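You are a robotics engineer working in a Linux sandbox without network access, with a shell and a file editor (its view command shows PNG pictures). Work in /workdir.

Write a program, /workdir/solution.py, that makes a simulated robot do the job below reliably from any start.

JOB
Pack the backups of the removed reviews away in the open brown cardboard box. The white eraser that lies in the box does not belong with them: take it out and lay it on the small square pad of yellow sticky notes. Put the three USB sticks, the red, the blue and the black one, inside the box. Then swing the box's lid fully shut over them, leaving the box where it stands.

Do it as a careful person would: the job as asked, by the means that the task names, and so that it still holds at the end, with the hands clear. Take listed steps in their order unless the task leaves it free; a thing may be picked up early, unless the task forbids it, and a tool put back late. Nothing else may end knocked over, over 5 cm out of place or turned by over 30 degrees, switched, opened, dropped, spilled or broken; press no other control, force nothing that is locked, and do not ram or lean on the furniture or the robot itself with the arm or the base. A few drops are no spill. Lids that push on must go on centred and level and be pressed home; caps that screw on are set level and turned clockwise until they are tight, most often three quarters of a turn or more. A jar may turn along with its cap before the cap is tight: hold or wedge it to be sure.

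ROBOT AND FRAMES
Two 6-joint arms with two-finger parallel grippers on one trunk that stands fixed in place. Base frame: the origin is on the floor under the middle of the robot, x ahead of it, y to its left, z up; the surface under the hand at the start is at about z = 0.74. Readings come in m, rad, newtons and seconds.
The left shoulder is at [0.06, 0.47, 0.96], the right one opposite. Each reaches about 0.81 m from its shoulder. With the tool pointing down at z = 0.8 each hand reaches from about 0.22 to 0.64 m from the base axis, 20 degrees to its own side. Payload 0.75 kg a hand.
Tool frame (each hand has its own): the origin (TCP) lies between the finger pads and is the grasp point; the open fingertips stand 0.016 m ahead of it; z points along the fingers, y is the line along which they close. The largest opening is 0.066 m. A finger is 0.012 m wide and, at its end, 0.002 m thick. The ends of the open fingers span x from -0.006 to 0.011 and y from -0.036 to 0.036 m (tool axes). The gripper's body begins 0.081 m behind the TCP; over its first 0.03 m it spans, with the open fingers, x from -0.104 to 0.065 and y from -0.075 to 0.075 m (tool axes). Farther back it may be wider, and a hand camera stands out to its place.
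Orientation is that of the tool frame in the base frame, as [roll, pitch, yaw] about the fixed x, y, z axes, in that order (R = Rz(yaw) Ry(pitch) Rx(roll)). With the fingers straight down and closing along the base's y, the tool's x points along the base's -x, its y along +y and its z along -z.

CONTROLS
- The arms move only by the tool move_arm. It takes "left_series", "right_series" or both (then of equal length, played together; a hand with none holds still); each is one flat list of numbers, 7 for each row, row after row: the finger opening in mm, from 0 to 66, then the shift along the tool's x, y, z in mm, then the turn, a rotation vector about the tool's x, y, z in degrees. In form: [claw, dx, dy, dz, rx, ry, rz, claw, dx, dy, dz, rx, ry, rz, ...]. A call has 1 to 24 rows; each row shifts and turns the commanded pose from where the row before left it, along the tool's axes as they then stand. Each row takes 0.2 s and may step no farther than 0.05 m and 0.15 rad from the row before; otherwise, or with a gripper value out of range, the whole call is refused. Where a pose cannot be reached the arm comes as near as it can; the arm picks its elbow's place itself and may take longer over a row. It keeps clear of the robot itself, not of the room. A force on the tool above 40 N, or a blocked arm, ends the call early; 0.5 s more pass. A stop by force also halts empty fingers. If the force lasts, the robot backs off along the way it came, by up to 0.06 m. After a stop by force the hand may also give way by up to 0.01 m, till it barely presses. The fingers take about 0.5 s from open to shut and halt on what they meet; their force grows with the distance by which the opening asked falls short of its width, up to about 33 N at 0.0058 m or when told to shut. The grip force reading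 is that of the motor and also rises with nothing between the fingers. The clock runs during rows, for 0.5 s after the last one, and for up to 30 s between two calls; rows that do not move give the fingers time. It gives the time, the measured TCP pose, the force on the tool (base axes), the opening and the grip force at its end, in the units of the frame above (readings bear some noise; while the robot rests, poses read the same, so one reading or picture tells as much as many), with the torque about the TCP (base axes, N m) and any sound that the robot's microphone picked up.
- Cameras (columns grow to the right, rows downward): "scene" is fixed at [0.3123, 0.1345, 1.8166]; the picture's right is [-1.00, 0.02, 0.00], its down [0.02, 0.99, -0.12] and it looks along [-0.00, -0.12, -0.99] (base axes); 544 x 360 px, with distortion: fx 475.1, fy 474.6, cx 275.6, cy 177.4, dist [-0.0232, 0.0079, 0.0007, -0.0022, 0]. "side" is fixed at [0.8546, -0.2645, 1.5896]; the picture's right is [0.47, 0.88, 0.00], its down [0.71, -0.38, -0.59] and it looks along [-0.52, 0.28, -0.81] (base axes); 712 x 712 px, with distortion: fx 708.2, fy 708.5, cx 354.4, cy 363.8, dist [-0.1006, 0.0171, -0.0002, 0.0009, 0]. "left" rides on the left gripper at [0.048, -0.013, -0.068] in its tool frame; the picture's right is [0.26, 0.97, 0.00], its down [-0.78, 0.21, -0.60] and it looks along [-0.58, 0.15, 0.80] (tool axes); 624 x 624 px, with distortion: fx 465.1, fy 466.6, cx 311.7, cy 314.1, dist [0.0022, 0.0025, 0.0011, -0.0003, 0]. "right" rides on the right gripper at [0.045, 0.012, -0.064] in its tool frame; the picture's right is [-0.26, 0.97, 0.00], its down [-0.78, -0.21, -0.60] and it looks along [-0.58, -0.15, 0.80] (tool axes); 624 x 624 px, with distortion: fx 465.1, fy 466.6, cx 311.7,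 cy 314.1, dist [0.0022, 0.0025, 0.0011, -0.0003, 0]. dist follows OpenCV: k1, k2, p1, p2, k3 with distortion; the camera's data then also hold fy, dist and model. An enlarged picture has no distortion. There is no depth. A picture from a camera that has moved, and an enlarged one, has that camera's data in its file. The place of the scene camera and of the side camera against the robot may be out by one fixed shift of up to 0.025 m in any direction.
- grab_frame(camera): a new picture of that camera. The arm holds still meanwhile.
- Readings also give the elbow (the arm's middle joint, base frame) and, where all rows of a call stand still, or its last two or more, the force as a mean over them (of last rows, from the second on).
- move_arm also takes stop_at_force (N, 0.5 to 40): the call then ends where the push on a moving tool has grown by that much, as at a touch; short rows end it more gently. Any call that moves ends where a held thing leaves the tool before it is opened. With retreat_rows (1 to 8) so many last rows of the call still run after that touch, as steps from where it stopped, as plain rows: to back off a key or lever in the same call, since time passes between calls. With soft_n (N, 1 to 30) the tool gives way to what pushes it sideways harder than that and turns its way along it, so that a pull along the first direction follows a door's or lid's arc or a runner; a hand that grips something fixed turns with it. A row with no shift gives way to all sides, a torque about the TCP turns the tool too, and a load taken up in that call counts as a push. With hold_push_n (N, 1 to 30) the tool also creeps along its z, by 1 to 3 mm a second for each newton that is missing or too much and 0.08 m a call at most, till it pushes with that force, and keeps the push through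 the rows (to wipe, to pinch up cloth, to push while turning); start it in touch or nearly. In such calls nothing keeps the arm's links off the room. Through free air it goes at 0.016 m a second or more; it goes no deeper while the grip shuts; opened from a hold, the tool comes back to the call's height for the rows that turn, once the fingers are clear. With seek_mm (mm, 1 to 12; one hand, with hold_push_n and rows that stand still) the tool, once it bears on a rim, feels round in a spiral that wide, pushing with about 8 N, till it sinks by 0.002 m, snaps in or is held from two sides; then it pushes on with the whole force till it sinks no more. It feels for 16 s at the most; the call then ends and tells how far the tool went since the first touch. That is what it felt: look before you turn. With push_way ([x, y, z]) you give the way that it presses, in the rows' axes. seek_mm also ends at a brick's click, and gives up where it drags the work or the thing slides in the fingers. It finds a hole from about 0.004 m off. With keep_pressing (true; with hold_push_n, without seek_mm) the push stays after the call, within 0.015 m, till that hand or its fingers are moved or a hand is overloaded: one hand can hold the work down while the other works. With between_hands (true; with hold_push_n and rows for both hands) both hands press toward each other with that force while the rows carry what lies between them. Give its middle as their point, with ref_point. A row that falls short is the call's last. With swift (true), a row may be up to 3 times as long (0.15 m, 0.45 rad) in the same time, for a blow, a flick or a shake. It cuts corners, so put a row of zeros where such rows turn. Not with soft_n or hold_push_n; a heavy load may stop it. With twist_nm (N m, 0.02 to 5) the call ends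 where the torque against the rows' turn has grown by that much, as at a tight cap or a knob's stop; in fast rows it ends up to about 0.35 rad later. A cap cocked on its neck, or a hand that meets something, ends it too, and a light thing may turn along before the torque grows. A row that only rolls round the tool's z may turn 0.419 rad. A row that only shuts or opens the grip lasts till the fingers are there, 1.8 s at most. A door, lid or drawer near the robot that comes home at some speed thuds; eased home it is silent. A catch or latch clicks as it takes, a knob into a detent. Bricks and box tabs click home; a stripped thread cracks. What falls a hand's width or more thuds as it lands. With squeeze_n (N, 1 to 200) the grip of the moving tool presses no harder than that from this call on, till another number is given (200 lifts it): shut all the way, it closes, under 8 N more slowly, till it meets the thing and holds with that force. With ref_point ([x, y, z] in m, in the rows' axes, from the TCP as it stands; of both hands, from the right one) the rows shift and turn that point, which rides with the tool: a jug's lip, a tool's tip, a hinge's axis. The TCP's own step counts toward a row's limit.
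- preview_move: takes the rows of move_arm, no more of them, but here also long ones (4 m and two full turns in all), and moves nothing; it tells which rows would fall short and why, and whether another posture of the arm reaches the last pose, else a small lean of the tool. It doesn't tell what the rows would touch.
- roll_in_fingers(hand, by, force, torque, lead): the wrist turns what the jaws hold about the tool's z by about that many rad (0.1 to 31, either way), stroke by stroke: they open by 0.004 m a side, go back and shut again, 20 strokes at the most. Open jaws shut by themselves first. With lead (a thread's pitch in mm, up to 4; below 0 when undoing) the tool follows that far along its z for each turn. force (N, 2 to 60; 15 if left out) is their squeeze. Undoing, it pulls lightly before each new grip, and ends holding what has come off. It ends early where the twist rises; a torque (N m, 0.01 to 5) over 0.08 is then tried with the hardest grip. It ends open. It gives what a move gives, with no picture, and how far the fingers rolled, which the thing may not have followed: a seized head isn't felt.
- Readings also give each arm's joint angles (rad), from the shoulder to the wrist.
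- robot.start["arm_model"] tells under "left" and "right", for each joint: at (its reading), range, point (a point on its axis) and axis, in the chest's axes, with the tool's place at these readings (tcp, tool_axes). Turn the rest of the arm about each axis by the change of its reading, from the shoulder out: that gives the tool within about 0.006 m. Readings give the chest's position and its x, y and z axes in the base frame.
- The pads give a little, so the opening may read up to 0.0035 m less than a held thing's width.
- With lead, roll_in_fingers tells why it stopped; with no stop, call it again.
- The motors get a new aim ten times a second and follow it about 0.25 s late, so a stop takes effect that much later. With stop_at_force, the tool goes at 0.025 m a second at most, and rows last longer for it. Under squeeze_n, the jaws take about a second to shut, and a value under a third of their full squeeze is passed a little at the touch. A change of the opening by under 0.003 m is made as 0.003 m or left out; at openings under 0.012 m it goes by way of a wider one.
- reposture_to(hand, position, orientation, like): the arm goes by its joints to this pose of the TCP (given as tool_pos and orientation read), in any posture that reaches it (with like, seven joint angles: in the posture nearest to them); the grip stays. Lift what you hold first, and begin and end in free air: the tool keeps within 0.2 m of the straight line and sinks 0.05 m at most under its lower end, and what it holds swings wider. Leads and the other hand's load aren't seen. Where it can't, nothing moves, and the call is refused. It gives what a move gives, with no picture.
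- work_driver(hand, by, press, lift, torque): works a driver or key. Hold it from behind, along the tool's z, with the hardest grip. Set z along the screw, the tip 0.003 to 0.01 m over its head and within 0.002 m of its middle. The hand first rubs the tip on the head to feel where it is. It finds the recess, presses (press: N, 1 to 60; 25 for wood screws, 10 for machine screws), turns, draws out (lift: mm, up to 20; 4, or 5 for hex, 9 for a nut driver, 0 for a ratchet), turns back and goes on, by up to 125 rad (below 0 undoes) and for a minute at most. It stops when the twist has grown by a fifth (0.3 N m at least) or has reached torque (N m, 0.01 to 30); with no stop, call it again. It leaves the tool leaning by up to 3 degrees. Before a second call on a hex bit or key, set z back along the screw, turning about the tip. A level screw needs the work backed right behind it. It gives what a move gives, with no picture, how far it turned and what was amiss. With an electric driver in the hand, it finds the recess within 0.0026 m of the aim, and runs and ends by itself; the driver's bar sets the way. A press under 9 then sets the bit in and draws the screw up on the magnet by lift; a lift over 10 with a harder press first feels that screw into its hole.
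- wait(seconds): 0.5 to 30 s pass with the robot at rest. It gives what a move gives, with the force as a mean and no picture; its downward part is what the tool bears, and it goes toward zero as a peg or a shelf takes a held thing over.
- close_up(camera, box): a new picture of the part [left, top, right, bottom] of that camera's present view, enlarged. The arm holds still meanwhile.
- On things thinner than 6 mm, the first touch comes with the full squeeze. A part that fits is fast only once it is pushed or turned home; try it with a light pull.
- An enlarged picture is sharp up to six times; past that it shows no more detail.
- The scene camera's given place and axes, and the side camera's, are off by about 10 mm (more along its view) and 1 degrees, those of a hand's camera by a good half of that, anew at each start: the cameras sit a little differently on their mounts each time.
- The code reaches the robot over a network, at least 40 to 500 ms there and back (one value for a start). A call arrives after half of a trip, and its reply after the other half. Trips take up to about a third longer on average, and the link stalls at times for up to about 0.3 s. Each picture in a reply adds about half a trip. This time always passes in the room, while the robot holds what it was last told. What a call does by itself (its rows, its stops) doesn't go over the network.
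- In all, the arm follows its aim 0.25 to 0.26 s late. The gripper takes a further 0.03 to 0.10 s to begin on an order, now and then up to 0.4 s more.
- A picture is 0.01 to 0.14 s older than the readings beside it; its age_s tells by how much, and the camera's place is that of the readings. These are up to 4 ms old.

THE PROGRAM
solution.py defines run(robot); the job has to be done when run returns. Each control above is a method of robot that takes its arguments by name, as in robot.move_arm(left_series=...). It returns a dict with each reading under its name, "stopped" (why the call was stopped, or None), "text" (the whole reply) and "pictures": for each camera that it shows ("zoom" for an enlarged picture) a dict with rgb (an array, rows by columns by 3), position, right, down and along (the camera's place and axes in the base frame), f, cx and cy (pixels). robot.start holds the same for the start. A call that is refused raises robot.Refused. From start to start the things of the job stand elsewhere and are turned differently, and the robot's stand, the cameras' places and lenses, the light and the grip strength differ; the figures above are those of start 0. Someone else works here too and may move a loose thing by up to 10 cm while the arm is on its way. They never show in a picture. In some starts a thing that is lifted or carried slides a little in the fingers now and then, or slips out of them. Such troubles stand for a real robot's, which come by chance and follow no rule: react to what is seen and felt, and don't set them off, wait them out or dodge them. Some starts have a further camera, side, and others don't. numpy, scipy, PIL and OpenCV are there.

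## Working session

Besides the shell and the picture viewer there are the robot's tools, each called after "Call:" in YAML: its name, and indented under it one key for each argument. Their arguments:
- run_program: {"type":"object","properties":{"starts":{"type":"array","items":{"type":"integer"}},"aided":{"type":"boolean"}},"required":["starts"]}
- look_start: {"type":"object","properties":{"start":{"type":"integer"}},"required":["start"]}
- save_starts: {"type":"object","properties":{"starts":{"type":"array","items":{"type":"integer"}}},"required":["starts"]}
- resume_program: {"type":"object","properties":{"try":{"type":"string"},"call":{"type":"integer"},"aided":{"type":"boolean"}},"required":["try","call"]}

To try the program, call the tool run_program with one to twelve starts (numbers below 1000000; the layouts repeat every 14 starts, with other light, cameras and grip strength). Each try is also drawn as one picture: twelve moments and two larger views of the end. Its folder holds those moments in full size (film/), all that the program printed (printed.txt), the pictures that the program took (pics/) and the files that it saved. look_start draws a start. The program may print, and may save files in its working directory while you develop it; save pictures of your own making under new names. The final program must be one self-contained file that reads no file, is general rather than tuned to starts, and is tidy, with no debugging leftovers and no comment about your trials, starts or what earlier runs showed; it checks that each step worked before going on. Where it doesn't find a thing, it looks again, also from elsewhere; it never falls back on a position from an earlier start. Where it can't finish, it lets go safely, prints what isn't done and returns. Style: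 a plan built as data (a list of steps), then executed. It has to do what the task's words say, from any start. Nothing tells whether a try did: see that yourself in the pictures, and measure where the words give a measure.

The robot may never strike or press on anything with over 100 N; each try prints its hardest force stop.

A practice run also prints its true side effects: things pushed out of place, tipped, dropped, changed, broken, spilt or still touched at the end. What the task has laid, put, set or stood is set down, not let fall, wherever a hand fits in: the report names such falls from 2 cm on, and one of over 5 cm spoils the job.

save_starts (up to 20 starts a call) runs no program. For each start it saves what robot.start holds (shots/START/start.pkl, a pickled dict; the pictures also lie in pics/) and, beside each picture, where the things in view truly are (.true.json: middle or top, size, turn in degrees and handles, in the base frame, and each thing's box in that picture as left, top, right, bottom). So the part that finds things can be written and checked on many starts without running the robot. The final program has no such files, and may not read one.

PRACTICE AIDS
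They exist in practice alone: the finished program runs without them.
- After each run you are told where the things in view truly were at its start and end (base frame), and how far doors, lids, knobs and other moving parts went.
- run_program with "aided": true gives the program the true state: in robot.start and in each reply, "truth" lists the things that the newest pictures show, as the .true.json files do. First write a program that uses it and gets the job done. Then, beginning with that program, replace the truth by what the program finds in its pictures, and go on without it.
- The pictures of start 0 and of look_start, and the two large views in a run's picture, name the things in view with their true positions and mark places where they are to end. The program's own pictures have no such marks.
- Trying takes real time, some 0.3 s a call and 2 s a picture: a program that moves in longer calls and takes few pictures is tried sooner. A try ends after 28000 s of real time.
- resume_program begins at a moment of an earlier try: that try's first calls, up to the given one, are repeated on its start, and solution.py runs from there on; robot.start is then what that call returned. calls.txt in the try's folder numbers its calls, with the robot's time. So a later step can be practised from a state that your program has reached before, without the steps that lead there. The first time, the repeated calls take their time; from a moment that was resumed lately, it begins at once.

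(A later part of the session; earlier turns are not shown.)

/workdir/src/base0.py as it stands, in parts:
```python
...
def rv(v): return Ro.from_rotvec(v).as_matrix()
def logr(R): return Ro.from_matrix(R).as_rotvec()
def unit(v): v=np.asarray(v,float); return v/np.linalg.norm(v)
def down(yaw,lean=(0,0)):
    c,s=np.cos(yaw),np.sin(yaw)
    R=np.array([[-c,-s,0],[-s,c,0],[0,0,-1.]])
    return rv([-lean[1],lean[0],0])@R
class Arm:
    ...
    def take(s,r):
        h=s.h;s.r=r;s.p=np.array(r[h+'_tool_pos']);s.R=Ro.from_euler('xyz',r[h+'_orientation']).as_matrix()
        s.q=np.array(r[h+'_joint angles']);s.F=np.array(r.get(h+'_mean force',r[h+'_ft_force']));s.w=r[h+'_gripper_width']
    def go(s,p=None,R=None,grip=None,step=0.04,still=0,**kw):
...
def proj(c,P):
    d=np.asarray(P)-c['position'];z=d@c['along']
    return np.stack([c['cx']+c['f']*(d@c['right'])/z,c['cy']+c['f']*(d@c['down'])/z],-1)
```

View /workdir/v/a.png

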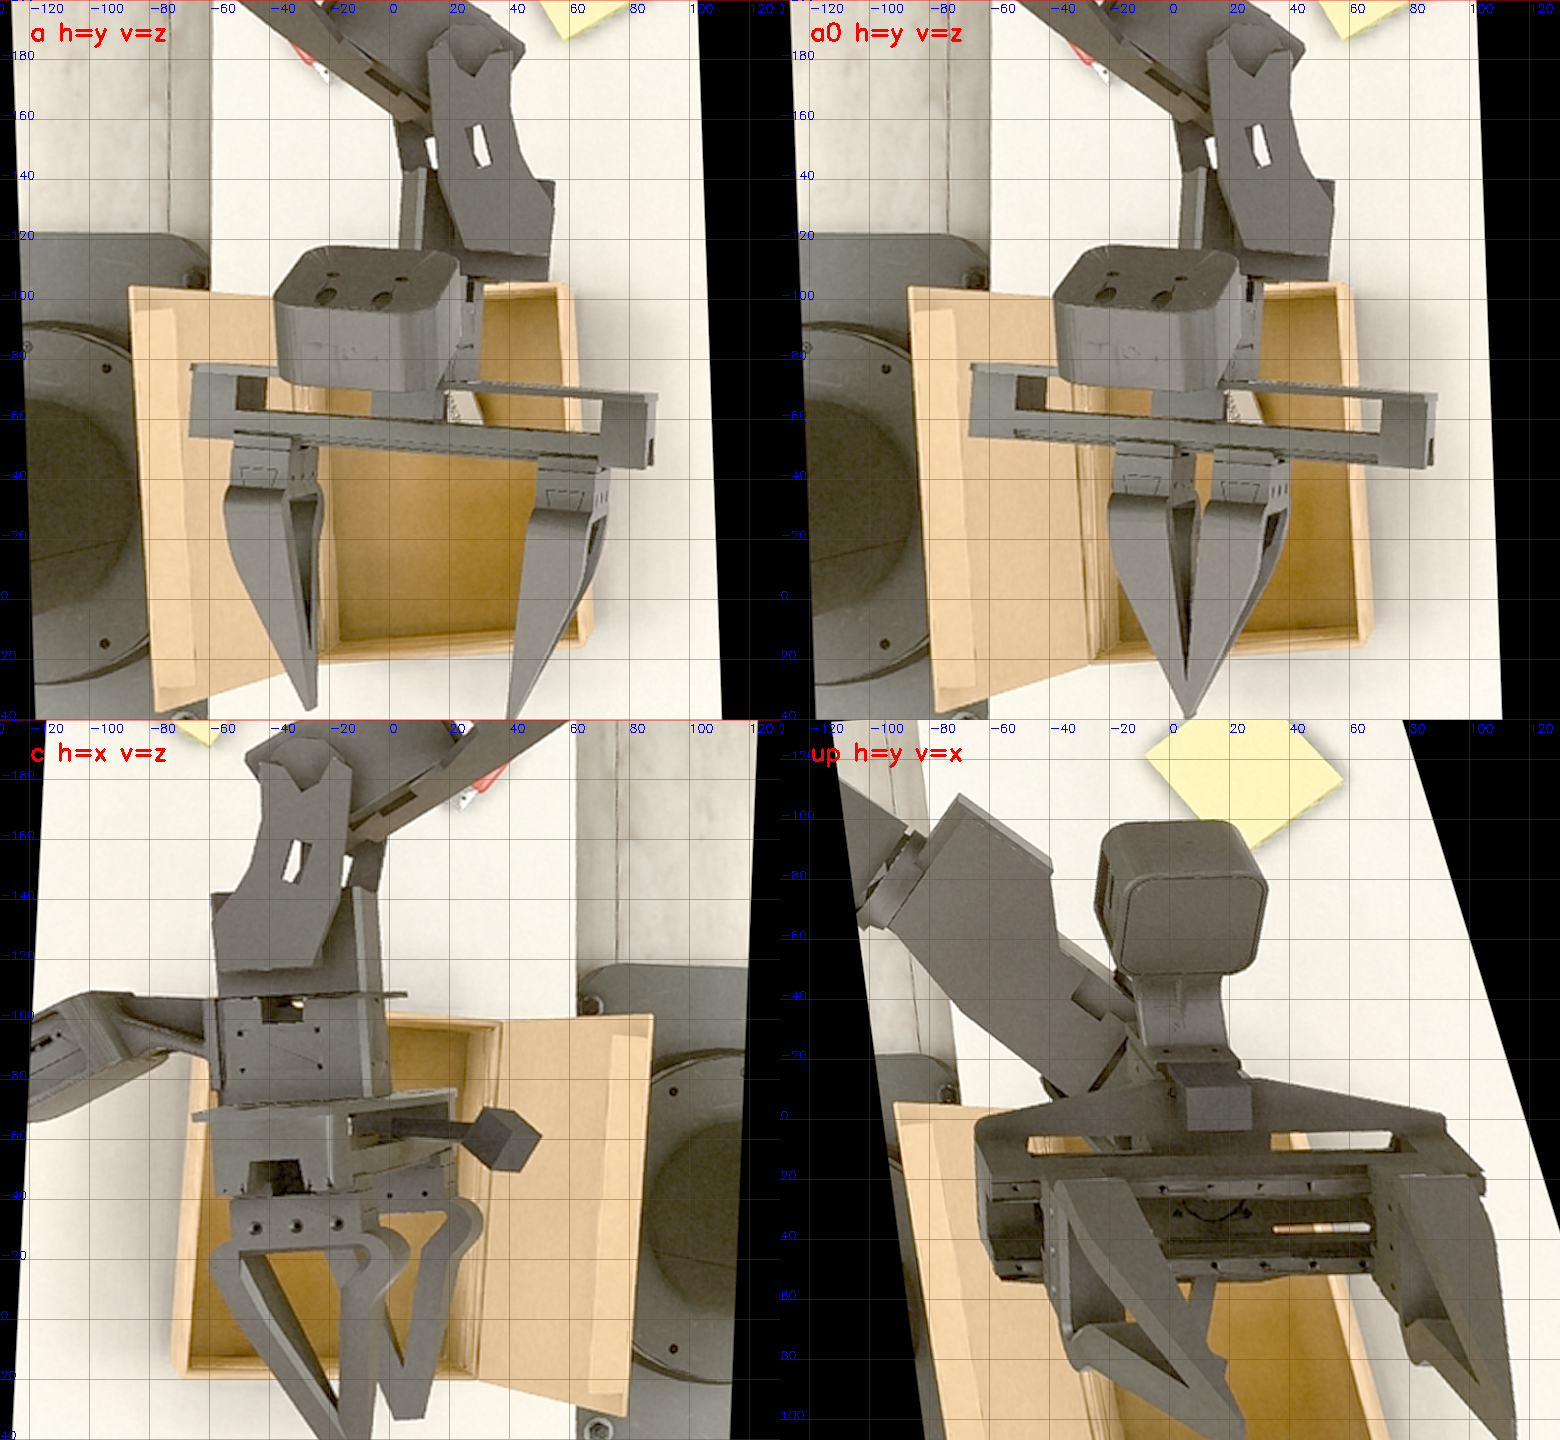

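```bash
cd /workdir; cat >> src/base0.py <<'E'
L1,L2,L3,OFF=0.3059,0.3001,0.1998,0.1957
def Rz(a): c,s=np.cos(a),np.sin(a);return np.array([[c,-s,0],[s,c,0],[0,0,1.]])
def Ry(a): c,s=np.cos(a),np.sin(a);return np.array([[c,0,s],[0,1,0],[-s,0,c]])
def shoulder(h): return np.array([0.06,0.47 if h=='left' else -0.47,0.96])
def ik(h,p,R):
    sg=-1 if h=='left' else 1
    v=p-L3*R[:,2]-shoulder(h);D=np.linalg.norm(v)
    if D>0.6:return None
    az=np.arctan2(v[1],v[0]);e=np.arctan2(np.hypot(*v[:2]),v[2])
    a1=e-np.arccos((L1**2+D*D-L2**2)/(2*L1*D));a2=e+np.arccos((L2**2+D*D-L1**2)/(2*L2*D))
    M=(Rz(az)@Ry(a2)).T@R
    q5=np.arccos(M[2,2]);q4=np.arctan2(M[1,2],M[0,2]);q6=np.arctan2(M[2,1],-M[2,0])
    return np.array([sg*az,a1-OFF,0,a2-a1+OFF,sg*q4,q5,sg*q6])
def fk(h,q,frames=False):
    sg=-1 if h=='left' else 1
    A=Rz(sg*q[0]);U=A@Ry(q[1]+OFF);F=A@Ry(q[1]+q[3]);G=F@Rz(sg*q[4])@Ry(q[5]);R=G@Rz(sg*q[6])
    E=shoulder(h)+L1*U[:,2];W=E+L2*F[:,2]
    if frames:return W+L3*R[:,2],R,[shoulder(h),shoulder(h),E,W,W,W],[np.array([0,0,sg*1.]),A[:,1],A[:,1],sg*F[:,2],G[:,1],sg*R[:,2]]
    return W+L3*R[:,2],R
def goq(A,q1):
    q0=ik(A.h,A.cp,A.cR);n=int(np.ceil(np.abs(q1-q0).max()/0.01))+1
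    poses=[fk(A.h,q0+(q1-q0)*k/n) for k in range(n+1)];rows=[];cp,cR=A.cp,A.cR
    for k in range(1,n+1):
        if k==n or np.linalg.norm(poses[k+1][0]-cp)>0.045 or np.linalg.norm(logr(cR.T@poses[k+1][1]))>0.14:
            p,R=poses[k];rows.append([A.grip,*(cR.T@(p-cp)*1000),*np.degrees(logr(cR.T@R))]);cp,cR=p,R
    rows+=[[A.grip,0,0,0,0,0,0]]*2
    for i in range(0,len(rows),24):
        r=A.robot.move_arm(**{A.h+'_series':[float(x) for row in rows[i:i+24] for x in row]});A.take(r)
        if r['stopped']:print('STOP',r['stopped'])
    A.cp,A.cR=cp,cR
E
cat src/base0.py - > solution.py <<'E'
def run(robot):
    L=Arm(robot,'left');Rr=Arm(robot,'right');out=[]
    rng=np.random.default_rng(1)
    T=robot.start['truth'];box=np.array([t for t in T if t['name']=='cardboard box'][0]['centre'])
    Rr.go([0.25,-0.45,1.1]);L.go([0.25,0.45,1.1])
    out.append(dict(h='scene',pic=robot.grab_frame(camera='scene')['pictures']['scene']))
    for A,home in((L,[0.25,0.45,1.1]),(Rr,[0.25,-0.45,1.1])):
        n=0;poses=[]
        while len(poses)<16:
            R=down(rng.uniform(-3.1,3.1),rng.normal(0,0.25,2))
            d=unit(np.array([-0.4,0.12 if A.h=='left' else -0.12,0.9]))
            p=box+[0,0,0.04]-R@d*rng.uniform(0.27,0.38)-R@[0.048,0,-0.068]
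            q=ik(A.h,p,R)
            if q is None or p[2]<1.0 or abs(q[6])>2.8 or abs(q[4])>1.2 or not 0.5<q[5]<2.1 or p[0]<0.22:continue
            poses.append(q)
        poses.sort(key=lambda q:q[6])
        for q in poses:
            goq(A,q)
            pic=robot.grab_frame(camera=A.h)['pictures'][A.h]
            out.append(dict(h=A.h,p=A.p,R=A.R,q=A.q,cp=A.cp,cR=A.cR,F=A.F,T=A.r[A.h+'_ft_torque'],pic=pic))
        goq(A,ik(A.h,np.array(home),down(0)))
    pickle.dump((T,out),open('cal.pkl','wb'))
E
```

```text
(no output)
```

Call:
run_program:
  starts: [0,5,7]
  aided: true

```text
start 0: the program ran to its end; ended at 92 s after 70 calls; force stops 0; side effects: none; picture: runs/005_start0/film.png
truly, at the start (base frame, m): eraser middle [0.399, 0.014, 0.75], turned -74.0 degrees; sticky notes middle [0.505, 0.243, 0.745], turned 152.0 degrees; usb stick middle [0.397, 0.24, 0.744], turned 37.0 degrees; cardboard box middle [0.399, 0.054, 0.777], turned -90.0 degrees; usb stick middle [0.321, -0.138, 0.744], turned -122.0 degrees; usb stick middle [0.544, -0.28, 0.744], turned -14.0 degrees; box lid middle [0.482, 0.054, 0.888], turned to 105.0 degrees (shut 0.0, open 110.0)
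truly, at the end (base frame, m): eraser middle [0.399, 0.014, 0.75], turned -74.0 degrees; sticky notes middle [0.505, 0.243, 0.745], turned 152.0 degrees; usb stick middle [0.397, 0.24, 0.744], turned 37.0 degrees; cardboard box middle [0.399, 0.054, 0.777], turned -90.0 degrees; usb stick middle [0.321, -0.138, 0.744], turned -122.0 degrees; usb stick middle [0.544, -0.28, 0.744], turned -14.0 degrees; box lid middle [0.482, 0.054, 0.888], turned to 105.0 degrees (shut 0.0, open 110.0)
truly, parts that move: box lid turns from 0 (shut) to 110 (open) degrees: 105 at the start, 105 to 105 on the way, 105 at the end; mouse back button slides from 0 (shut) to 1 (open) mm: -0 at the start, -0 to -0 on the way, -0 at the end; right arrow key slides from 0 (shut) to 1 (open) mm: -0 at the start, -0 to -0 on the way, -0 at the end; mouse forward button slides from 0 (shut) to 1 (open) mm: -0 at the start, -0 to -0 on the way, -0 at the end; down arrow key slides from 0 (shut) to 1 (open) mm: -0 at the start, -0 to -0 on the way, -0 at the end

start 5: the program ran to its end; ended at 81 s after 70 calls; force stops 0; side effects: none; picture: runs/005_start5/film.png
truly, at the start (base frame, m): eraser middle [0.478, 0.051, 0.75], turned 36.0 degrees; sticky notes middle [0.46, 0.35, 0.745], turned -43.0 degrees; usb stick middle [0.257, 0.258, 0.744], turned -107.0 degrees; cardboard box middle [0.44, 0.038, 0.777], turned 20.0 degrees; usb stick middle [0.432, -0.098, 0.744], turned -160.0 degrees; usb stick middle [0.406, -0.238, 0.744], turned -138.0 degrees; box lid middle [0.412, 0.116, 0.888], turned to 105.0 degrees (shut 0.0, open 110.0)
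truly, at the end (base frame, m): eraser middle [0.478, 0.051, 0.75], turned 36.0 degrees; sticky notes middle [0.46, 0.35, 0.745], turned -43.0 degrees; usb stick middle [0.257, 0.258, 0.744], turned -107.0 degrees; cardboard box middle [0.44, 0.038, 0.777], turned 20.0 degrees; usb stick middle [0.432, -0.098, 0.744], turned -160.0 degrees; usb stick middle [0.406, -0.238, 0.744], turned -138.0 degrees; box lid middle [0.412, 0.116, 0.888], turned to 105.0 degrees (shut 0.0, open 110.0)
truly, parts that move: box lid turns from 0 (shut) to 110 (open) degrees: 105 at the start, 105 to 105 on the way, 105 at the end; mouse back button slides from 0 (shut) to 1 (open) mm: -0 at the start, -0 to -0 on the way, -0 at the end; mouse forward button slides from 0 (shut) to 1 (open) mm: -0 at the start, -0 to -0 on the way, -0 at the end; left mouse button slides from 0 (shut) to 1 (open) mm: -0 at the start, -0 to -0 on the way, -0 at the end; right arrow key slides from 0 (shut) to 1 (open) mm: -0 at the start, -0 to -0 on the way, -0 at the end; right mouse button slides from 0 (shut) to 1 (open) mm: -0 at the start, -0 to -0 on the way, -0 at the end; scroll wheel turns from 0 (shut) to 360 (open) degrees: 0 at the start, 0 to 0 on the way, 0 at the end; down arrow key slides from 0 (shut) to 1 (open) mm: -0 at the start, -0 to -0 on the way, -0 at the end

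start 7: the program ran to its end; ended at 89 s after 71 calls; force stops 0; side effects: none; picture: runs/005_start7/film.png
truly, at the start (base frame, m): eraser middle [0.299, 0.009, 0.75], turned 157.0 degrees; sticky notes middle [0.437, 0.151, 0.745], turned -88.0 degrees; usb stick middle [0.339, 0.231, 0.744], turned -119.0 degrees; cardboard box middle [0.33, -0.016, 0.777], turned 141.0 degrees; usb stick middle [0.324, -0.255, 0.744], turned -56.0 degrees; usb stick middle [0.407, -0.182, 0.744], turned -82.0 degrees; box lid middle [0.278, -0.081, 0.888], turned to 105.0 degrees (shut 0.0, open 110.0)
truly, at the end (base frame, m): eraser middle [0.299, 0.009, 0.75], turned 157.0 degrees; sticky notes middle [0.437, 0.151, 0.745], turned -88.0 degrees; usb stick middle [0.339, 0.231, 0.744], turned -119.0 degrees; cardboard box middle [0.33, -0.016, 0.777], turned 141.0 degrees; usb stick middle [0.324, -0.255, 0.744], turned -56.0 degrees; usb stick middle [0.407, -0.182, 0.744], turned -82.0 degrees; box lid middle [0.278, -0.081, 0.888], turned to 105.0 degrees (shut 0.0, open 110.0)
truly, parts that move: box lid turns from 0 (shut) to 110 (open) degrees: 105 at the start, 105 to 105 on the way, 105 at the end; mouse back button slides from 0 (shut) to 1 (open) mm: -0 at the start, -0 to -0 on the way, -0 at the end; mouse forward button slides from 0 (shut) to 1 (open) mm: -0 at the start, -0 to -0 on the way, -0 at the end; right arrow key slides from 0 (shut) to 1 (open) mm: -0 at the start, -0 to -0 on the way, -0 at the end; left mouse button slides from 0 (shut) to 1 (open) mm: -0 at the start, -0 to -0 on the way, -0 at the end; down arrow key slides from 0 (shut) to 1 (open) mm: -0 at the start, -0 to -0 on the way, -0 at the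 end; right shift key slides from 0 (shut) to 1 (open) mm: -0 at the start, -0 to -0 on the way, -0 at the end; right mouse button slides from 0 (shut) to 1 (open) mm: -0 at the start, -0 to -0 on the way, -0 at the end
```

```bash
cd /workdir; cat > boxm.py <<'E'
import numpy as np
def box_lines(th=np.radians(105),a=0.086,b=0.065,H=0.074,t=0.003,LL=0.133,fl=0.02,fa=0.076):
    S=[]
    def loop(P):
        for i in range(len(P)):S.append((P[i],P[(i+1)%len(P)]))
    c=[(-1,-1),(1,-1),(1,1),(-1,1)]
    loop([(x*a,y*b,0) for x,y in c]);loop([(x*a,y*b,H) for x,y in c]);loop([(x*(a-t),y*(b-t),0.004) for x,y in c])
    for x,y in c:S.append(((x*a,y*b,0),(x*a,y*b,H)))
    u=np.array([0,-np.cos(th),np.sin(th)]);n=np.array([0,-np.sin(th),-np.cos(th)]);o=np.array([0,b,0.076]);X=np.array([1.,0,0])
    loop([o-a*X,o+a*X,o+a*X+LL*u,o-a*X+LL*u])
    e=o+(LL-0.005)*u
    loop([e-fa*X,e+fa*X,e+fa*X+fl*n,e-fa*X+fl*n])
    return np.array(S,float)
E
cat > show1.py <<'E'
import sys;sys.path.insert(0,'src')
from base0 import *
from boxm import *
T,out=pickle.load(open(sys.argv[1]+'/cal.pkl','rb'))
b=[t for t in T if t['name']=='cardboard box'][0]
S=box_lines()@Rz(np.radians(b['yaw'])).T+[*b['centre'][:2],0.74]
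ims=[]
for i in map(int,sys.argv[2:]):
    o=out[i];c=o['pic'];im=c['rgb'][:,:,::-1].copy()
    for s in proj(c,S):cv2.line(im,tuple(np.int32(s[0])),tuple(np.int32(s[1])),(0,255,0),1)
    ims.append(cv2.resize(im,(560,560)))
cv2.imwrite('v/a.png',np.vstack([np.hstack(ims[:3]),np.hstack(ims[3:])]))
E
python3 show1.py runs/005_start5 2 6 10 14 20 28
```

```text
(no output)
```

View /workdir/v/a.png

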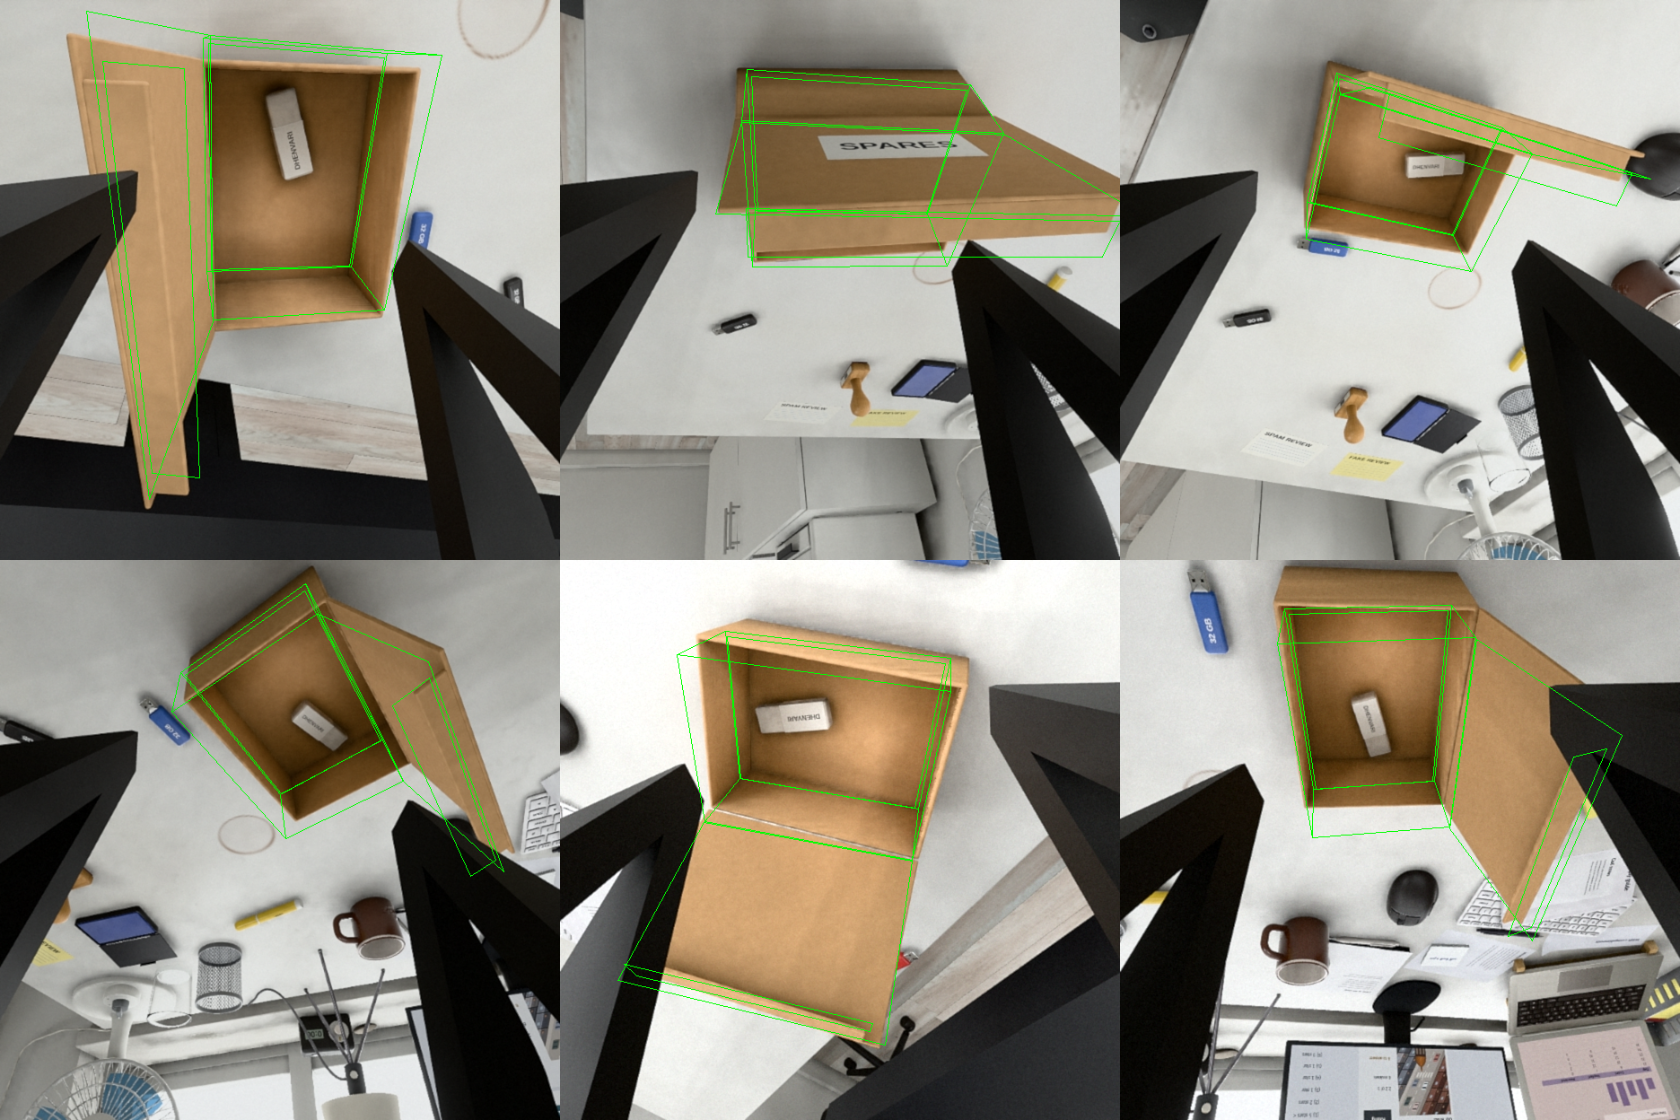

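Call:
save_starts:
  starts: [20,21,22,23,24,25,26,27,28,29,30,31,32,33,34,35,36,37,38,39]

```text
shots/20: start.pkl, pics/000_scene.true.json, pics/000_right.true.json, pics/000_left.true.json, pics/000_side.true.json
shots/21: start.pkl, pics/000_scene.true.json, pics/000_right.true.json, pics/000_left.true.json, pics/000_side.true.json
shots/22: start.pkl, pics/000_scene.true.json, pics/000_right.true.json, pics/000_left.true.json, pics/000_side.true.json
shots/23: start.pkl, pics/000_scene.true.json, pics/000_right.true.json, pics/000_left.true.json, pics/000_side.true.json
shots/24: start.pkl, pics/000_scene.true.json, pics/000_right.true.json, pics/000_left.true.json, pics/000_side.true.json
shots/25: start.pkl, pics/000_scene.true.json, pics/000_right.true.json, pics/000_left.true.json, pics/000_side.true.json
shots/26: start.pkl, pics/000_scene.true.json, pics/000_right.true.json, pics/000_left.true.json, pics/000_side.true.json
shots/27: start.pkl, pics/000_scene.true.json, pics/000_right.true.json, pics/000_left.true.json, pics/000_side.true.json
shots/28: start.pkl, pics/000_scene.true.json, pics/000_right.true.json, pics/000_left.true.json, pics/000_side.true.json
shots/29: start.pkl, pics/000_scene.true.json, pics/000_right.true.json, pics/000_left.true.json, pics/000_side.true.json
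shots/30: start.pkl, pics/000_scene.true.json, pics/000_right.true.json, pics/000_left.true.json, pics/000_side.true.json
shots/31: start.pkl, pics/000_scene.true.json, pics/000_right.true.json, pics/000_left.true.json, pics/000_side.true.json
shots/32: start.pkl, pics/000_scene.true.json, pics/000_right.true.json, pics/000_left.true.json, pics/000_side.true.json
shots/33: start.pkl, pics/000_scene.true.json, pics/000_right.true.json, pics/000_left.true.json, pics/000_side.true.json
shots/34: start.pkl, pics/000_scene.true.json, pics/000_right.true.json, pics/000_left.true.json, pics/000_side.true.json
shots/35: start.pkl, pics/000_scene.true.json, pics/000_right.true.json, pics/000_left.true.json, pics/000_side.true.json
shots/36: start.pkl, pics/000_scene.true.json, pics/000_right.true.json, pics/000_left.true.json, pics/000_side.true.json
shots/37: start.pkl, pics/000_scene.true.json, pics/000_right.true.json, pics/000_left.true.json, pics/000_side.true.json
shots/38: start.pkl, pics/000_scene.true.json, pics/000_right.true.json, pics/000_left.true.json, pics/000_side.true.json
shots/39: start.pkl, pics/000_scene.true.json, pics/000_right.true.json, pics/000_left.true.json, pics/000_side.true.json
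```

Call:
save_starts:
  starts: [40,41,42,43,44,45,46,47,48,49,50,51,52,53,54,55,56,57,58,59]

```text
shots/40: start.pkl, pics/000_scene.true.json, pics/000_right.true.json, pics/000_left.true.json, pics/000_side.true.json
shots/41: start.pkl, pics/000_scene.true.json, pics/000_right.true.json, pics/000_left.true.json, pics/000_side.true.json
shots/42: start.pkl, pics/000_scene.true.json, pics/000_right.true.json, pics/000_left.true.json, pics/000_side.true.json
shots/43: start.pkl, pics/000_scene.true.json, pics/000_right.true.json, pics/000_left.true.json, pics/000_side.true.json
shots/44: start.pkl, pics/000_scene.true.json, pics/000_right.true.json, pics/000_left.true.json, pics/000_side.true.json
shots/45: start.pkl, pics/000_scene.true.json, pics/000_right.true.json, pics/000_left.true.json, pics/000_side.true.json
shots/46: start.pkl, pics/000_scene.true.json, pics/000_right.true.json, pics/000_left.true.json, pics/000_side.true.json
shots/47: start.pkl, pics/000_scene.true.json, pics/000_right.true.json, pics/000_left.true.json, pics/000_side.true.json
shots/48: start.pkl, pics/000_scene.true.json, pics/000_right.true.json, pics/000_left.true.json, pics/000_side.true.json
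shots/49: start.pkl, pics/000_scene.true.json, pics/000_right.true.json, pics/000_left.true.json, pics/000_side.true.json
shots/50: start.pkl, pics/000_scene.true.json, pics/000_right.true.json, pics/000_left.true.json, pics/000_side.true.json
shots/51: start.pkl, pics/000_scene.true.json, pics/000_right.true.json, pics/000_left.true.json, pics/000_side.true.json
shots/52: start.pkl, pics/000_scene.true.json, pics/000_right.true.json, pics/000_left.true.json, pics/000_side.true.json
shots/53: start.pkl, pics/000_scene.true.json, pics/000_right.true.json, pics/000_left.true.json, pics/000_side.true.json
shots/54: start.pkl, pics/000_scene.true.json, pics/000_right.true.json, pics/000_left.true.json, pics/000_side.true.json
shots/55: start.pkl, pics/000_scene.true.json, pics/000_right.true.json, pics/000_left.true.json, pics/000_side.true.json
shots/56: start.pkl, pics/000_scene.true.json, pics/000_right.true.json, pics/000_left.true.json, pics/000_side.true.json
shots/57: start.pkl, pics/000_scene.true.json, pics/000_right.true.json, pics/000_left.true.json, pics/000_side.true.json
shots/58: start.pkl, pics/000_scene.true.json, pics/000_right.true.json, pics/000_left.true.json, pics/000_side.true.json
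shots/59: start.pkl, pics/000_scene.true.json, pics/000_right.true.json, pics/000_left.true.json, pics/000_side.true.json
```

```bash
cd /workdir; cat > col.py <<'E'
import pickle,json,glob,numpy as np,cv2
def white(rgb):
    a=rgb[::4,::4].reshape(-1,3).astype(float)+1
    v=a.mean(1);sat=np.log(a.max(1)/a.min(1))
    k=(v>np.percentile(v,60))&(sat<0.4)
    return np.median(a[k],0)
rows={}
ns=0
for s in range(60):
    d=pickle.load(open(f'shots/{s}/start.pkl','rb'));ns+='side' in d['pictures']
    for c,p in d['pictures'].items():
        w=white(p['rgb']);rows.setdefault('white',[]).append([*np.log(w[:2]/w[1:]),w.mean()])
        im=(cv2.GaussianBlur(p['rgb'],(0,0),0.7).astype(float)+4)/(w+4)
        for t in json.load(open(f'shots/{s}/pics/000_{c}.true.json'))['things']:
            l,tp,r,b=t['box'];q=im[tp:b+1,l:r+1].reshape(-1,3)
            if len(q)<100:continue
            f=np.c_[np.log(q[:,0]/q[:,1]),np.log(q[:,1]/q[:,2]),q.mean(1)]
            n=t['name']
            if n=='usb stick':
                if (f[:,0]>0.6).mean()>0.1 and t['centre'][1]>0:n='red';f=f[f[:,0]>0.5]
                elif (f[:,1]<-0.25).mean()>0.1 and f[f[:,1]<-0.25,2].mean()>0.25:n='blue';f=f[f[:,1]<-0.2]
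                else:n='black';f=f[f[:,2]<np.percentile(f[:,2],20)]
            elif n in('cardboard box','sticky notes','box lid'):f=f[(f[:,1]>0.15)&(f[:,2]>0.15)]
            elif n=='eraser':f=f[(f[:,1]<0.3)&(f[:,2]>0.25)]
            else:continue
            if len(f)>20:rows.setdefault(n+' '+('hand' if c in('left','right') else 'fix'),[]).append(np.median(f,0))
print('side',ns)
np.set_printoptions(precision=2,suppress=True,linewidth=150)
for n in sorted(rows):
    r=np.array(rows[n]);print(n,len(r),*np.percentile(r,[0,3,50,97,100],0).T)
E
python3 col.py
```

```text
Traceback (most recent call last):
  File "/workdir/col.py", line 15, in <module>
    l,tp,r,b=t['box'];q=im[tp:b+1,l:r+1].reshape(-1,3)
             ~^^^^^^^
KeyError: 'box'
```

```bash
cd /workdir; sed -i "s/            l,tp,r,b=t\['box'\]/            if 'box' not in t:continue\n            l,tp,r,b=t['box']/" col.py; python3 col.py
```

```text
side 60
black fix 121 [-0.09 -0.04  0.03  0.14  0.59] [-0.15 -0.1   0.01  0.1   0.14] [0.16 0.19 0.29 0.43 0.54]
black hand 60 [-0.04 -0.03  0.03  0.2   0.26] [-0.13 -0.12  0.01  0.31  0.42] [0.06 0.09 0.25 0.32 0.34]
blue fix 120 [-0.39 -0.34 -0.21 -0.15 -0.1 ] [-0.51 -0.49 -0.37 -0.3  -0.27] [0.42 0.48 0.57 0.69 0.74]
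blue hand 53 [-0.48 -0.48 -0.3  -0.22 -0.18] [-0.55 -0.54 -0.47 -0.41 -0.37] [0.38 0.41 0.52 0.59 0.59]
box lid fix 120 [0.   0.2  0.24 0.29 0.32] [0.21 0.24 0.32 0.46 0.5 ] [0.41 0.47 0.63 0.84 0.93]
box lid hand 63 [0.2  0.22 0.25 0.32 0.32] [0.29 0.3  0.37 0.59 0.7 ] [0.34 0.37 0.54 0.71 0.78]
cardboard box fix 120 [0.18 0.23 0.28 0.35 0.37] [0.23 0.3  0.4  0.59 0.7 ] [0.36 0.38 0.5  0.72 0.82]
cardboard box hand 60 [0.21 0.22 0.28 0.35 0.36] [0.29 0.31 0.43 0.7  0.75] [0.3  0.33 0.45 0.63 0.66]
eraser fix 120 [0.01 0.03 0.07 0.13 0.19] [0.   0.02 0.07 0.14 0.24] [0.49 0.58 0.74 0.86 0.93]
eraser hand 76 [0.02 0.02 0.06 0.11 0.16] [0.01 0.03 0.06 0.12 0.18] [0.35 0.46 0.7  0.86 0.89]
red fix 115 [0.6  0.64 0.77 0.99 1.06] [-0.05 -0.02  0.05  0.12  0.15] [0.38 0.4  0.48 0.54 0.58]
red hand 45 [0.79 0.82 0.99 1.15 1.29] [-0.02 -0.01  0.08  0.18  0.24] [0.3  0.37 0.44 0.52 0.53]
sticky notes fix 120 [-0.01 -0.    0.04  0.06  0.07] [0.18 0.32 0.43 0.51 0.54] [0.77 0.81 0.9  0.96 0.99]
sticky notes hand 61 [-0.    0.    0.04  0.05  0.06] [0.34 0.35 0.47 0.55 0.56] [0.83 0.84 0.89 0.94 0.95]
white 240 [-0.07 -0.05  0.01  0.07  0.17] [-0.08 -0.05  0.03  0.09  0.12] [165.33 194.   227.   253.89 256.  ]
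```

```bash
cd /workdir; cat > fit0.py <<'E'
import sys;sys.path.insert(0,'src')
from base0 import *
from scipy.optimize import least_squares
def white(rgb):
    a=rgb[::4,::4].reshape(-1,3).astype(float)+1
    v=a.mean(1);sat=np.log(a.max(1)/a.min(1))
    k=(v>np.percentile(v,60))&(sat<0.3)
    return np.median(a[k],0)
def feats(rgb):
    im=(cv2.GaussianBlur(rgb,(0,0),0.7).astype('f4')+4)/(white(rgb)+4).astype('f4')
    a=np.log(im[...,0]/im[...,1]);b=np.log(im[...,1]/im[...,2]);v=im.mean(2)
    return a,b,v
def evid(rgb):
    a,b,v=feats(rgb)
    br=np.clip(np.minimum((a-0.12)/0.07,(b-0.17)/0.09),-1,1)
    br[(a>0.55)|(b<0.6*a)]=np.minimum(br,0)[(a>0.55)|(b<0.6*a)]
    dark=(v<0.2)|((v<0.42)&(br<0))
    br[dark]=0
    return br.astype('f4')
CUBE=np.array([[x,y,z] for x in(0,1) for y in(0,1) for z in(0,1)],float)
SH=np.array([0.086,0.065,0.074,0.086,0.133,0.003,0.076,0.02,0.005,0.065,0.076,0.002])
def parts(th,sh=SH):
    a,b,H,la,LL,lt,fa,fl,fo,hy,hz,lo=sh
    body=CUBE*[2*a,2*b,H]-[a,b,0]
    B=np.array([[1,0,0],[0,-np.cos(th),np.sin(th)],[0,np.sin(th),np.cos(th)]]);o=np.array([0,hy,hz])
    lid=(CUBE*[2*la,LL,lt]-[la,0,lo])@B+o
    flap=(CUBE*[2*fa,0.002,fl]+[-fa,LL-fo-0.001,-fl])@B+o
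    return np.concatenate([body,lid,flap])
def camproj(c,P,d=np.zeros(6)):
    A=rv(d[3:])@np.stack([c['right'],c['down'],c['along']],1)
    X=(P-c['position']-d[:3])@A;x=X[:,:2]/np.maximum(X[:,2:],0.01)
    if 'dist' in c:
        k1,k2,p1,p2,_=c['dist'];r2=np.minimum((x*x).sum(1),2)[:,None]
        x=x*(1+k1*r2+k2*r2*r2)+np.c_[2*p1*x[:,0]*x[:,1]+p2*(r2[:,0]+2*x[:,0]**2),p1*(r2[:,0]+2*x[:,1]**2)+2*p2*x[:,0]*x[:,1]]
    return x*[c['f'],c.get('fy',c['f'])]+[c['cx'],c['cy']]
def outline(U,sp=8):
    hulls=[cv2.convexHull(U[k:k+8].astype('f4'),returnPoints=False)[:,0]+k for k in range(0,len(U),8)]
    I,J,T,N=[],[],[],[]
    for k,h in enumerate(hulls):
        cen=U[h].mean(0)
        for i,j in zip(h,np.roll(h,-1)):
            d=U[j]-U[i];l=np.hypot(*d);n=int(min(l/sp,60))
            if n<1:continue
            nn=np.array([d[1],-d[0]])/l;nn*=np.sign(nn@(U[i]-cen))
            for t in (np.arange(n)+.5)/n:
                p=U[i]+t*d+nn*2
                if all(cv2.pointPolygonTest(U[g].astype('f4'),(float(p[0]),float(p[1])),False)<0 for m,g in enumerate(hulls) if m!=k):I.append(i);J.append(j);T.append(t);N.append(nn)
    return np.array(I),np.array(J),np.array(T)[:,None],np.array(N)
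def search(E,P,N,rng):
    s=np.arange(-rng,rng+.1,1.);Q=(P[:,None]+s[:,None]*N[:,None]).astype('f4')
    e=cv2.remap(E,Q[...,0],Q[...,1],cv2.INTER_LINEAR,borderValue=0)
    w=int(np.clip(rng//3,3,8));ker=np.r_[np.ones(w),0,-np.ones(w)]/w
    ins=cv2.filter2D(e,-1,np.maximum(ker,0)[None],borderType=cv2.BORDER_CONSTANT);out=cv2.filter2D(e,-1,np.minimum(ker,0)[None],borderType=cv2.BORDER_CONSTANT)
    sc=(ins+out)*((ins>0.35)&(out>0.35))*(1-0.3*(s/rng)**2)
    k=sc.argmax(1);ok=sc.max(1)>0.8;r=np.arange(len(k))
    k=np.clip(k,2,len(s)-3);win=np.stack([e[r,k+i] for i in range(-2,3)],1)
    return P+N*(s[k]+win.sum(1)/2)[:,None],ok
def match(E,U,rng):
    I,J,T,N=outline(U);P=U[I]*(1-T)+U[J]*T
    Q,ok=search(E,P,N,rng);return I[ok],J[ok],Q[ok],N[ok]
def resid(U,m):
    I,J,Q,N=m;d=U[J]-U[I];n=np.c_[d[:,1],-d[:,0]]/np.hypot(*d.T)[:,None];n*=np.sign((n*N).sum(1))[:,None]
    return ((U[I]-Q)*n).sum(1)
def fitcam(c,W,E):
    d=np.zeros(6)
    for rng in(60,40,25,12,8,6):
        m=match(E,camproj(c,W,d),rng)
        d=least_squares(lambda d:np.r_[resid(camproj(c,W,d),m),d[:3]/0.01*rng/6,d[3:]/0.07*rng/6],d,loss='cauchy',f_scale=rng/5,x_scale=0.01).x
    return d,m,resid(camproj(c,W,d),m)
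if __name__=='__main__':
    np.set_printoptions(precision=1,suppress=True,linewidth=170)
    ALL=[]
    for run in sys.argv[1:]:
        T,out=pickle.load(open(run+'/cal.pkl','rb'))
        b=[t for t in T if t['name']=='cardboard box'][0];Rb=Rz(np.radians(b['yaw']));pb=np.array([*b['centre'][:2],0.74])
        for o in out[1:]:
            E=evid(o['pic']['rgb']);d,m,r=fitcam(o['pic'],parts(np.radians(105))@Rb.T+pb,E)
            ALL.append((run,o,Rb,pb,d,E,len(r),np.median(abs(r))))
    sh=SH.copy();D=np.array([a[4] for a in ALL])
    for it in range(3):
        ms=[match(a[5],camproj(a[1]['pic'],parts(np.radians(105),sh)@a[2].T+a[3],d),6) for a,d in zip(ALL,D)]
        # joint Gauss-Newton with Schur complement
        for gn in range(4):
            Hs=np.diag(np.r_[1e4,1e4,np.full(10,1/.002)]**2*25);gs=Hs@(sh-SH);keep=[]
            for a,d,m in zip(ALL,D,ms):
                f=lambda x:resid(camproj(a[1]['pic'],parts(np.radians(105),x[6:])@a[2].T+a[3],x[:6]),m)
                x=np.r_[d,sh];r=f(x);Jm=np.stack([(f(x+1e-5*e)-r)/1e-5 for e in np.eye(18)],1);w=1/(1+r**2)
                H=Jm.T@(Jm*w[:,None]);g=Jm.T@(w*r);pr=np.r_[[1e4]*3,[200]*3];Hd=np.linalg.inv(H[:6,:6]+np.diag(pr));gd=g[:6]+pr*d
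                Hs+=H[6:,6:]-H[6:,:6]@Hd@H[:6,6:];gs+=g[6:]-H[6:,:6]@Hd@gd;keep.append((Hd,H[:6,6:],gd,np.median(abs(r))))
            ds=-np.linalg.solve(Hs,gs);sh+=ds
            for k,(Hd,Hx,gd,_) in enumerate(keep):D[k]-=Hd@(gd+Hx@ds)
        print(sh*1000,np.median([k[3] for k in keep])*10)
    pickle.dump([(a[0],{k:v for k,v in a[1].items() if k!='pic'},{k:v for k,v in a[1]['pic'].items() if k!='rgb'},d,m,a[2],a[3]) for a,d,m in zip(ALL,D,ms)],open('camfit.pkl','wb'))
    for a,d,k,m in list(zip(ALL,D,keep,ms))[:64:2]:
        o=a[1];pt=o['pic']['position']+d[:3]+rv(d[3:])@(o['p']-o['pic']['position'])
        print(o['h'][0],np.degrees(o['q'][[0,1,3,4,5,6]]).round(),'tcp',(pt-o['p'])*1000,'rot',np.degrees(d[3:]),'tool',np.degrees(o['R'].T@d[3:]),len(m[0]),round(k[3],2))
E
time python3 fit0.py runs/005_start0 runs/005_start5 runs/005_start7
```

```text
[ 86.   65.   74.4  86.  134.3   1.8  76.5  19.4   4.9  66.2  77.    1.7] 1.4493955935044767
[ 86.   65.   74.1  86.  133.8   1.7  76.3  19.    3.6  66.7  77.2   1.9] 1.435361305454001
[ 86.   65.   74.1  86.  133.8   1.7  76.3  18.7   1.9  66.7  77.3   2. ] 1.466519173908325
l [  53.   37.   43.  -10.   91. -160.] tcp [0.8 6.6 4.2] rot [ 1.5  0.7 -1.6] tool [ 0.5 -1.1  1.9] 115 0.13
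l [  61.   26.   65.  -25.   81. -132.] tcp [-1.7  6.3  2.8] rot [ 2.   0.6 -1.1] tool [ 1.2 -0.9  1.9] 104 0.09
l [ 53.  29.  60. -12.  94. -77.] tcp [-1.6  2.8  3.3] rot [ 0.6  1.8 -1.5] tool [ 1.4 -0.7  1.9] 88 0.09
l [ 40.  13.  83.  14.  83. -27.] tcp [1.1 0.7 6. ] rot [-0.7  0.9 -2.1] tool [1.4 0.2 1.9] 139 0.2
l [ 52.  40.  31.   0. 118. -15.] tcp [ 0.7 -0.9  5.9] rot [-0.2  1.3 -1.8] tool [0.9 0.4 2. ] 134 0.15
l [ 59.  26.  57.  -6. 101.  -2.] tcp [ 0.  -1.   5.3] rot [ 0.1  1.2 -1.7] tool [0.8 0.5 1.9] 135 0.13
l [ 50.  33.  38.  11. 112.  26.] tcp [ 4.1 -0.5  6.8] rot [-0.6  0.8 -2. ] tool [0.6 0.7 2. ] 124 0.14
l [ 58.  40.  38.   2. 102.  61.] tcp [5.  1.2 5.3] rot [-0.2  0.3 -2. ] tool [0.2 0.4 2. ] 181 0.1
r [ 59.  25.  63. -15.  76. -99.] tcp [  4.9 -17.9  17.9] rot [-2.6  0.2 -0.8] tool [-2.6  0.8 -0.2] 122 0.15
r [ 55.  26.  64.  -6.  79. -73.] tcp [  3.9 -19.6  17.4] rot [-2.9  1.2  0. ] tool [-2.7  1.4 -0.4] 101 0.14
r [ 63.  10.  84. -19.  69. -63.] tcp [ -2.5 -21.6  15.8] rot [-2.4 -0.1 -0.9] tool [-1.6  2.  -0.2] 135 0.15
r [ 61.  23.  61.  -7.  90. -32.] tcp [ -9.  -18.1  16.6] rot [-2.4  0.2 -0.5] tool [-0.3  2.4  0.1] 119 0.17
r [ 69.  17.  78. -14.  77.  -9.] tcp [-11.2 -17.3  13.8] rot [-2.3 -0.1 -0.5] tool [ 0.5  2.3 -0.2] 177 0.16
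r [ 61.  37.  33.   1. 107.   6.] tcp [-12.3 -11.7  17.3] rot [-2.3  0.3 -0.3] tool [1.  2.1 0.3] 108 0.11
r [64. 27. 49.  3. 92. 42.] tcp [-13.3  -6.   15.9] rot [-2.2  0.  -0. ] tool [ 2.   0.9 -0. ] 133 0.1
r [ 55.  12.  91.  18.  39. 102.] tcp [-4.2  0.4 17.2] rot [-2.1  0.4  0.9] tool [ 1.9 -1.1 -0.9] 136 0.09
l [  58.   32.   52.  -25.   84. -137.] tcp [-1.1 -9.9 12.7] rot [ 1.  -2.9 -1.9] tool [0.9 2.9 2. ] 147 0.21
l [  41.   39.   40.   -0.   93. -125.] tcp [ 3.8 -3.8  9.3] rot [ 1.3 -2.9 -1.2] tool [0.4 3.  1.6] 134 0.09
l [ 51.  38.  41. -12. 101. -81.] tcp [ 2.1 -3.3  9.6] rot [ 0.7 -2.5 -1.6] tool [-1.8  2.1  1.3] 110 0.09
l [ 39.  20.  71.  14.  87. -27.] tcp [-1.6  3.2  4.8] rot [ 0.5 -2.7 -1.2] tool [-2.5 -0.4  1.7] 152 0.27
l [ 45.  20.  75.   9.  80. -10.] tcp [-2.6  2.3  5.7] rot [ 0.2 -2.8 -1.5] tool [-2.2 -1.2  2. ] 146 0.3
l [ 57.  36.  39.  -6. 109.  -6.] tcp [-3.1 -2.8  7.5] rot [-0.1 -2.6 -1.3] tool [-2.3 -1.4  1. ] 154 0.13
l [ 63.  24.  71. -11.  81.  34.] tcp [-6.8 -3.8  7.5] rot [-0.2 -2.5 -2.2] tool [-0.7 -2.5  2.1] 114 0.11
l [55. 28. 61.  2. 82. 58.] tcp [-6.4 -3.7  6.6] rot [-0.2 -3.1 -1.6] tool [ 0.5 -2.8  2.1] 97 0.11
r [  54.   27.   60.  -14.   76. -104.] tcp [-7.9 11.2  4.3] rot [-1.1 -3.4  2.4] tool [ 1.   2.9 -3. ] 140 0.18
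r [ 40.  41.  30.   6. 104. -91.] tcp [-3.9 12.4  4.7] rot [-1.6 -3.2  1.2] tool [ 1.2  3.2 -1.7] 153 0.22
r [ 68.  32.  53. -31.  89. -70.] tcp [-8.2 14.   4.2] rot [-0.5 -3.4  2.5] tool [ 3.   2.2 -2. ] 123 0.1
r [ 43.  33.  41.   9. 103. -44.] tcp [ 1.5 13.1  4.3] rot [-1.5 -3.4  1.1] tool [ 3.2  1.6 -1.5] 140 0.11
r [ 47.  30.  55.   9.  89. -32.] tcp [ 2.9 11.8  3.9] rot [-1.3 -3.4  1.7] tool [ 3.3  0.8 -2.3] 165 0.1
r [57.  8. 85. -1. 72. -5.] tcp [ 3.5 10.1  7.6] rot [-0.8 -3.6  2.3] tool [ 2.8 -1.1 -3.1] 140 0.08
r [59. 29. 46.  4. 94. 37.] tcp [6.4 7.3 4. ] rot [-0.7 -3.5  1.3] tool [ 1.8 -2.7 -2. ] 134 0.22
r [49. 15. 88. 23. 43. 94.] tcp [-0.7 -2.9 -2.6] rot [-1.2 -3.9  2.2] tool [-1.1 -1.3 -4.3] 100 0.11
real	0m9.359s
user	0m8.908s
sys	0m0.644s
```

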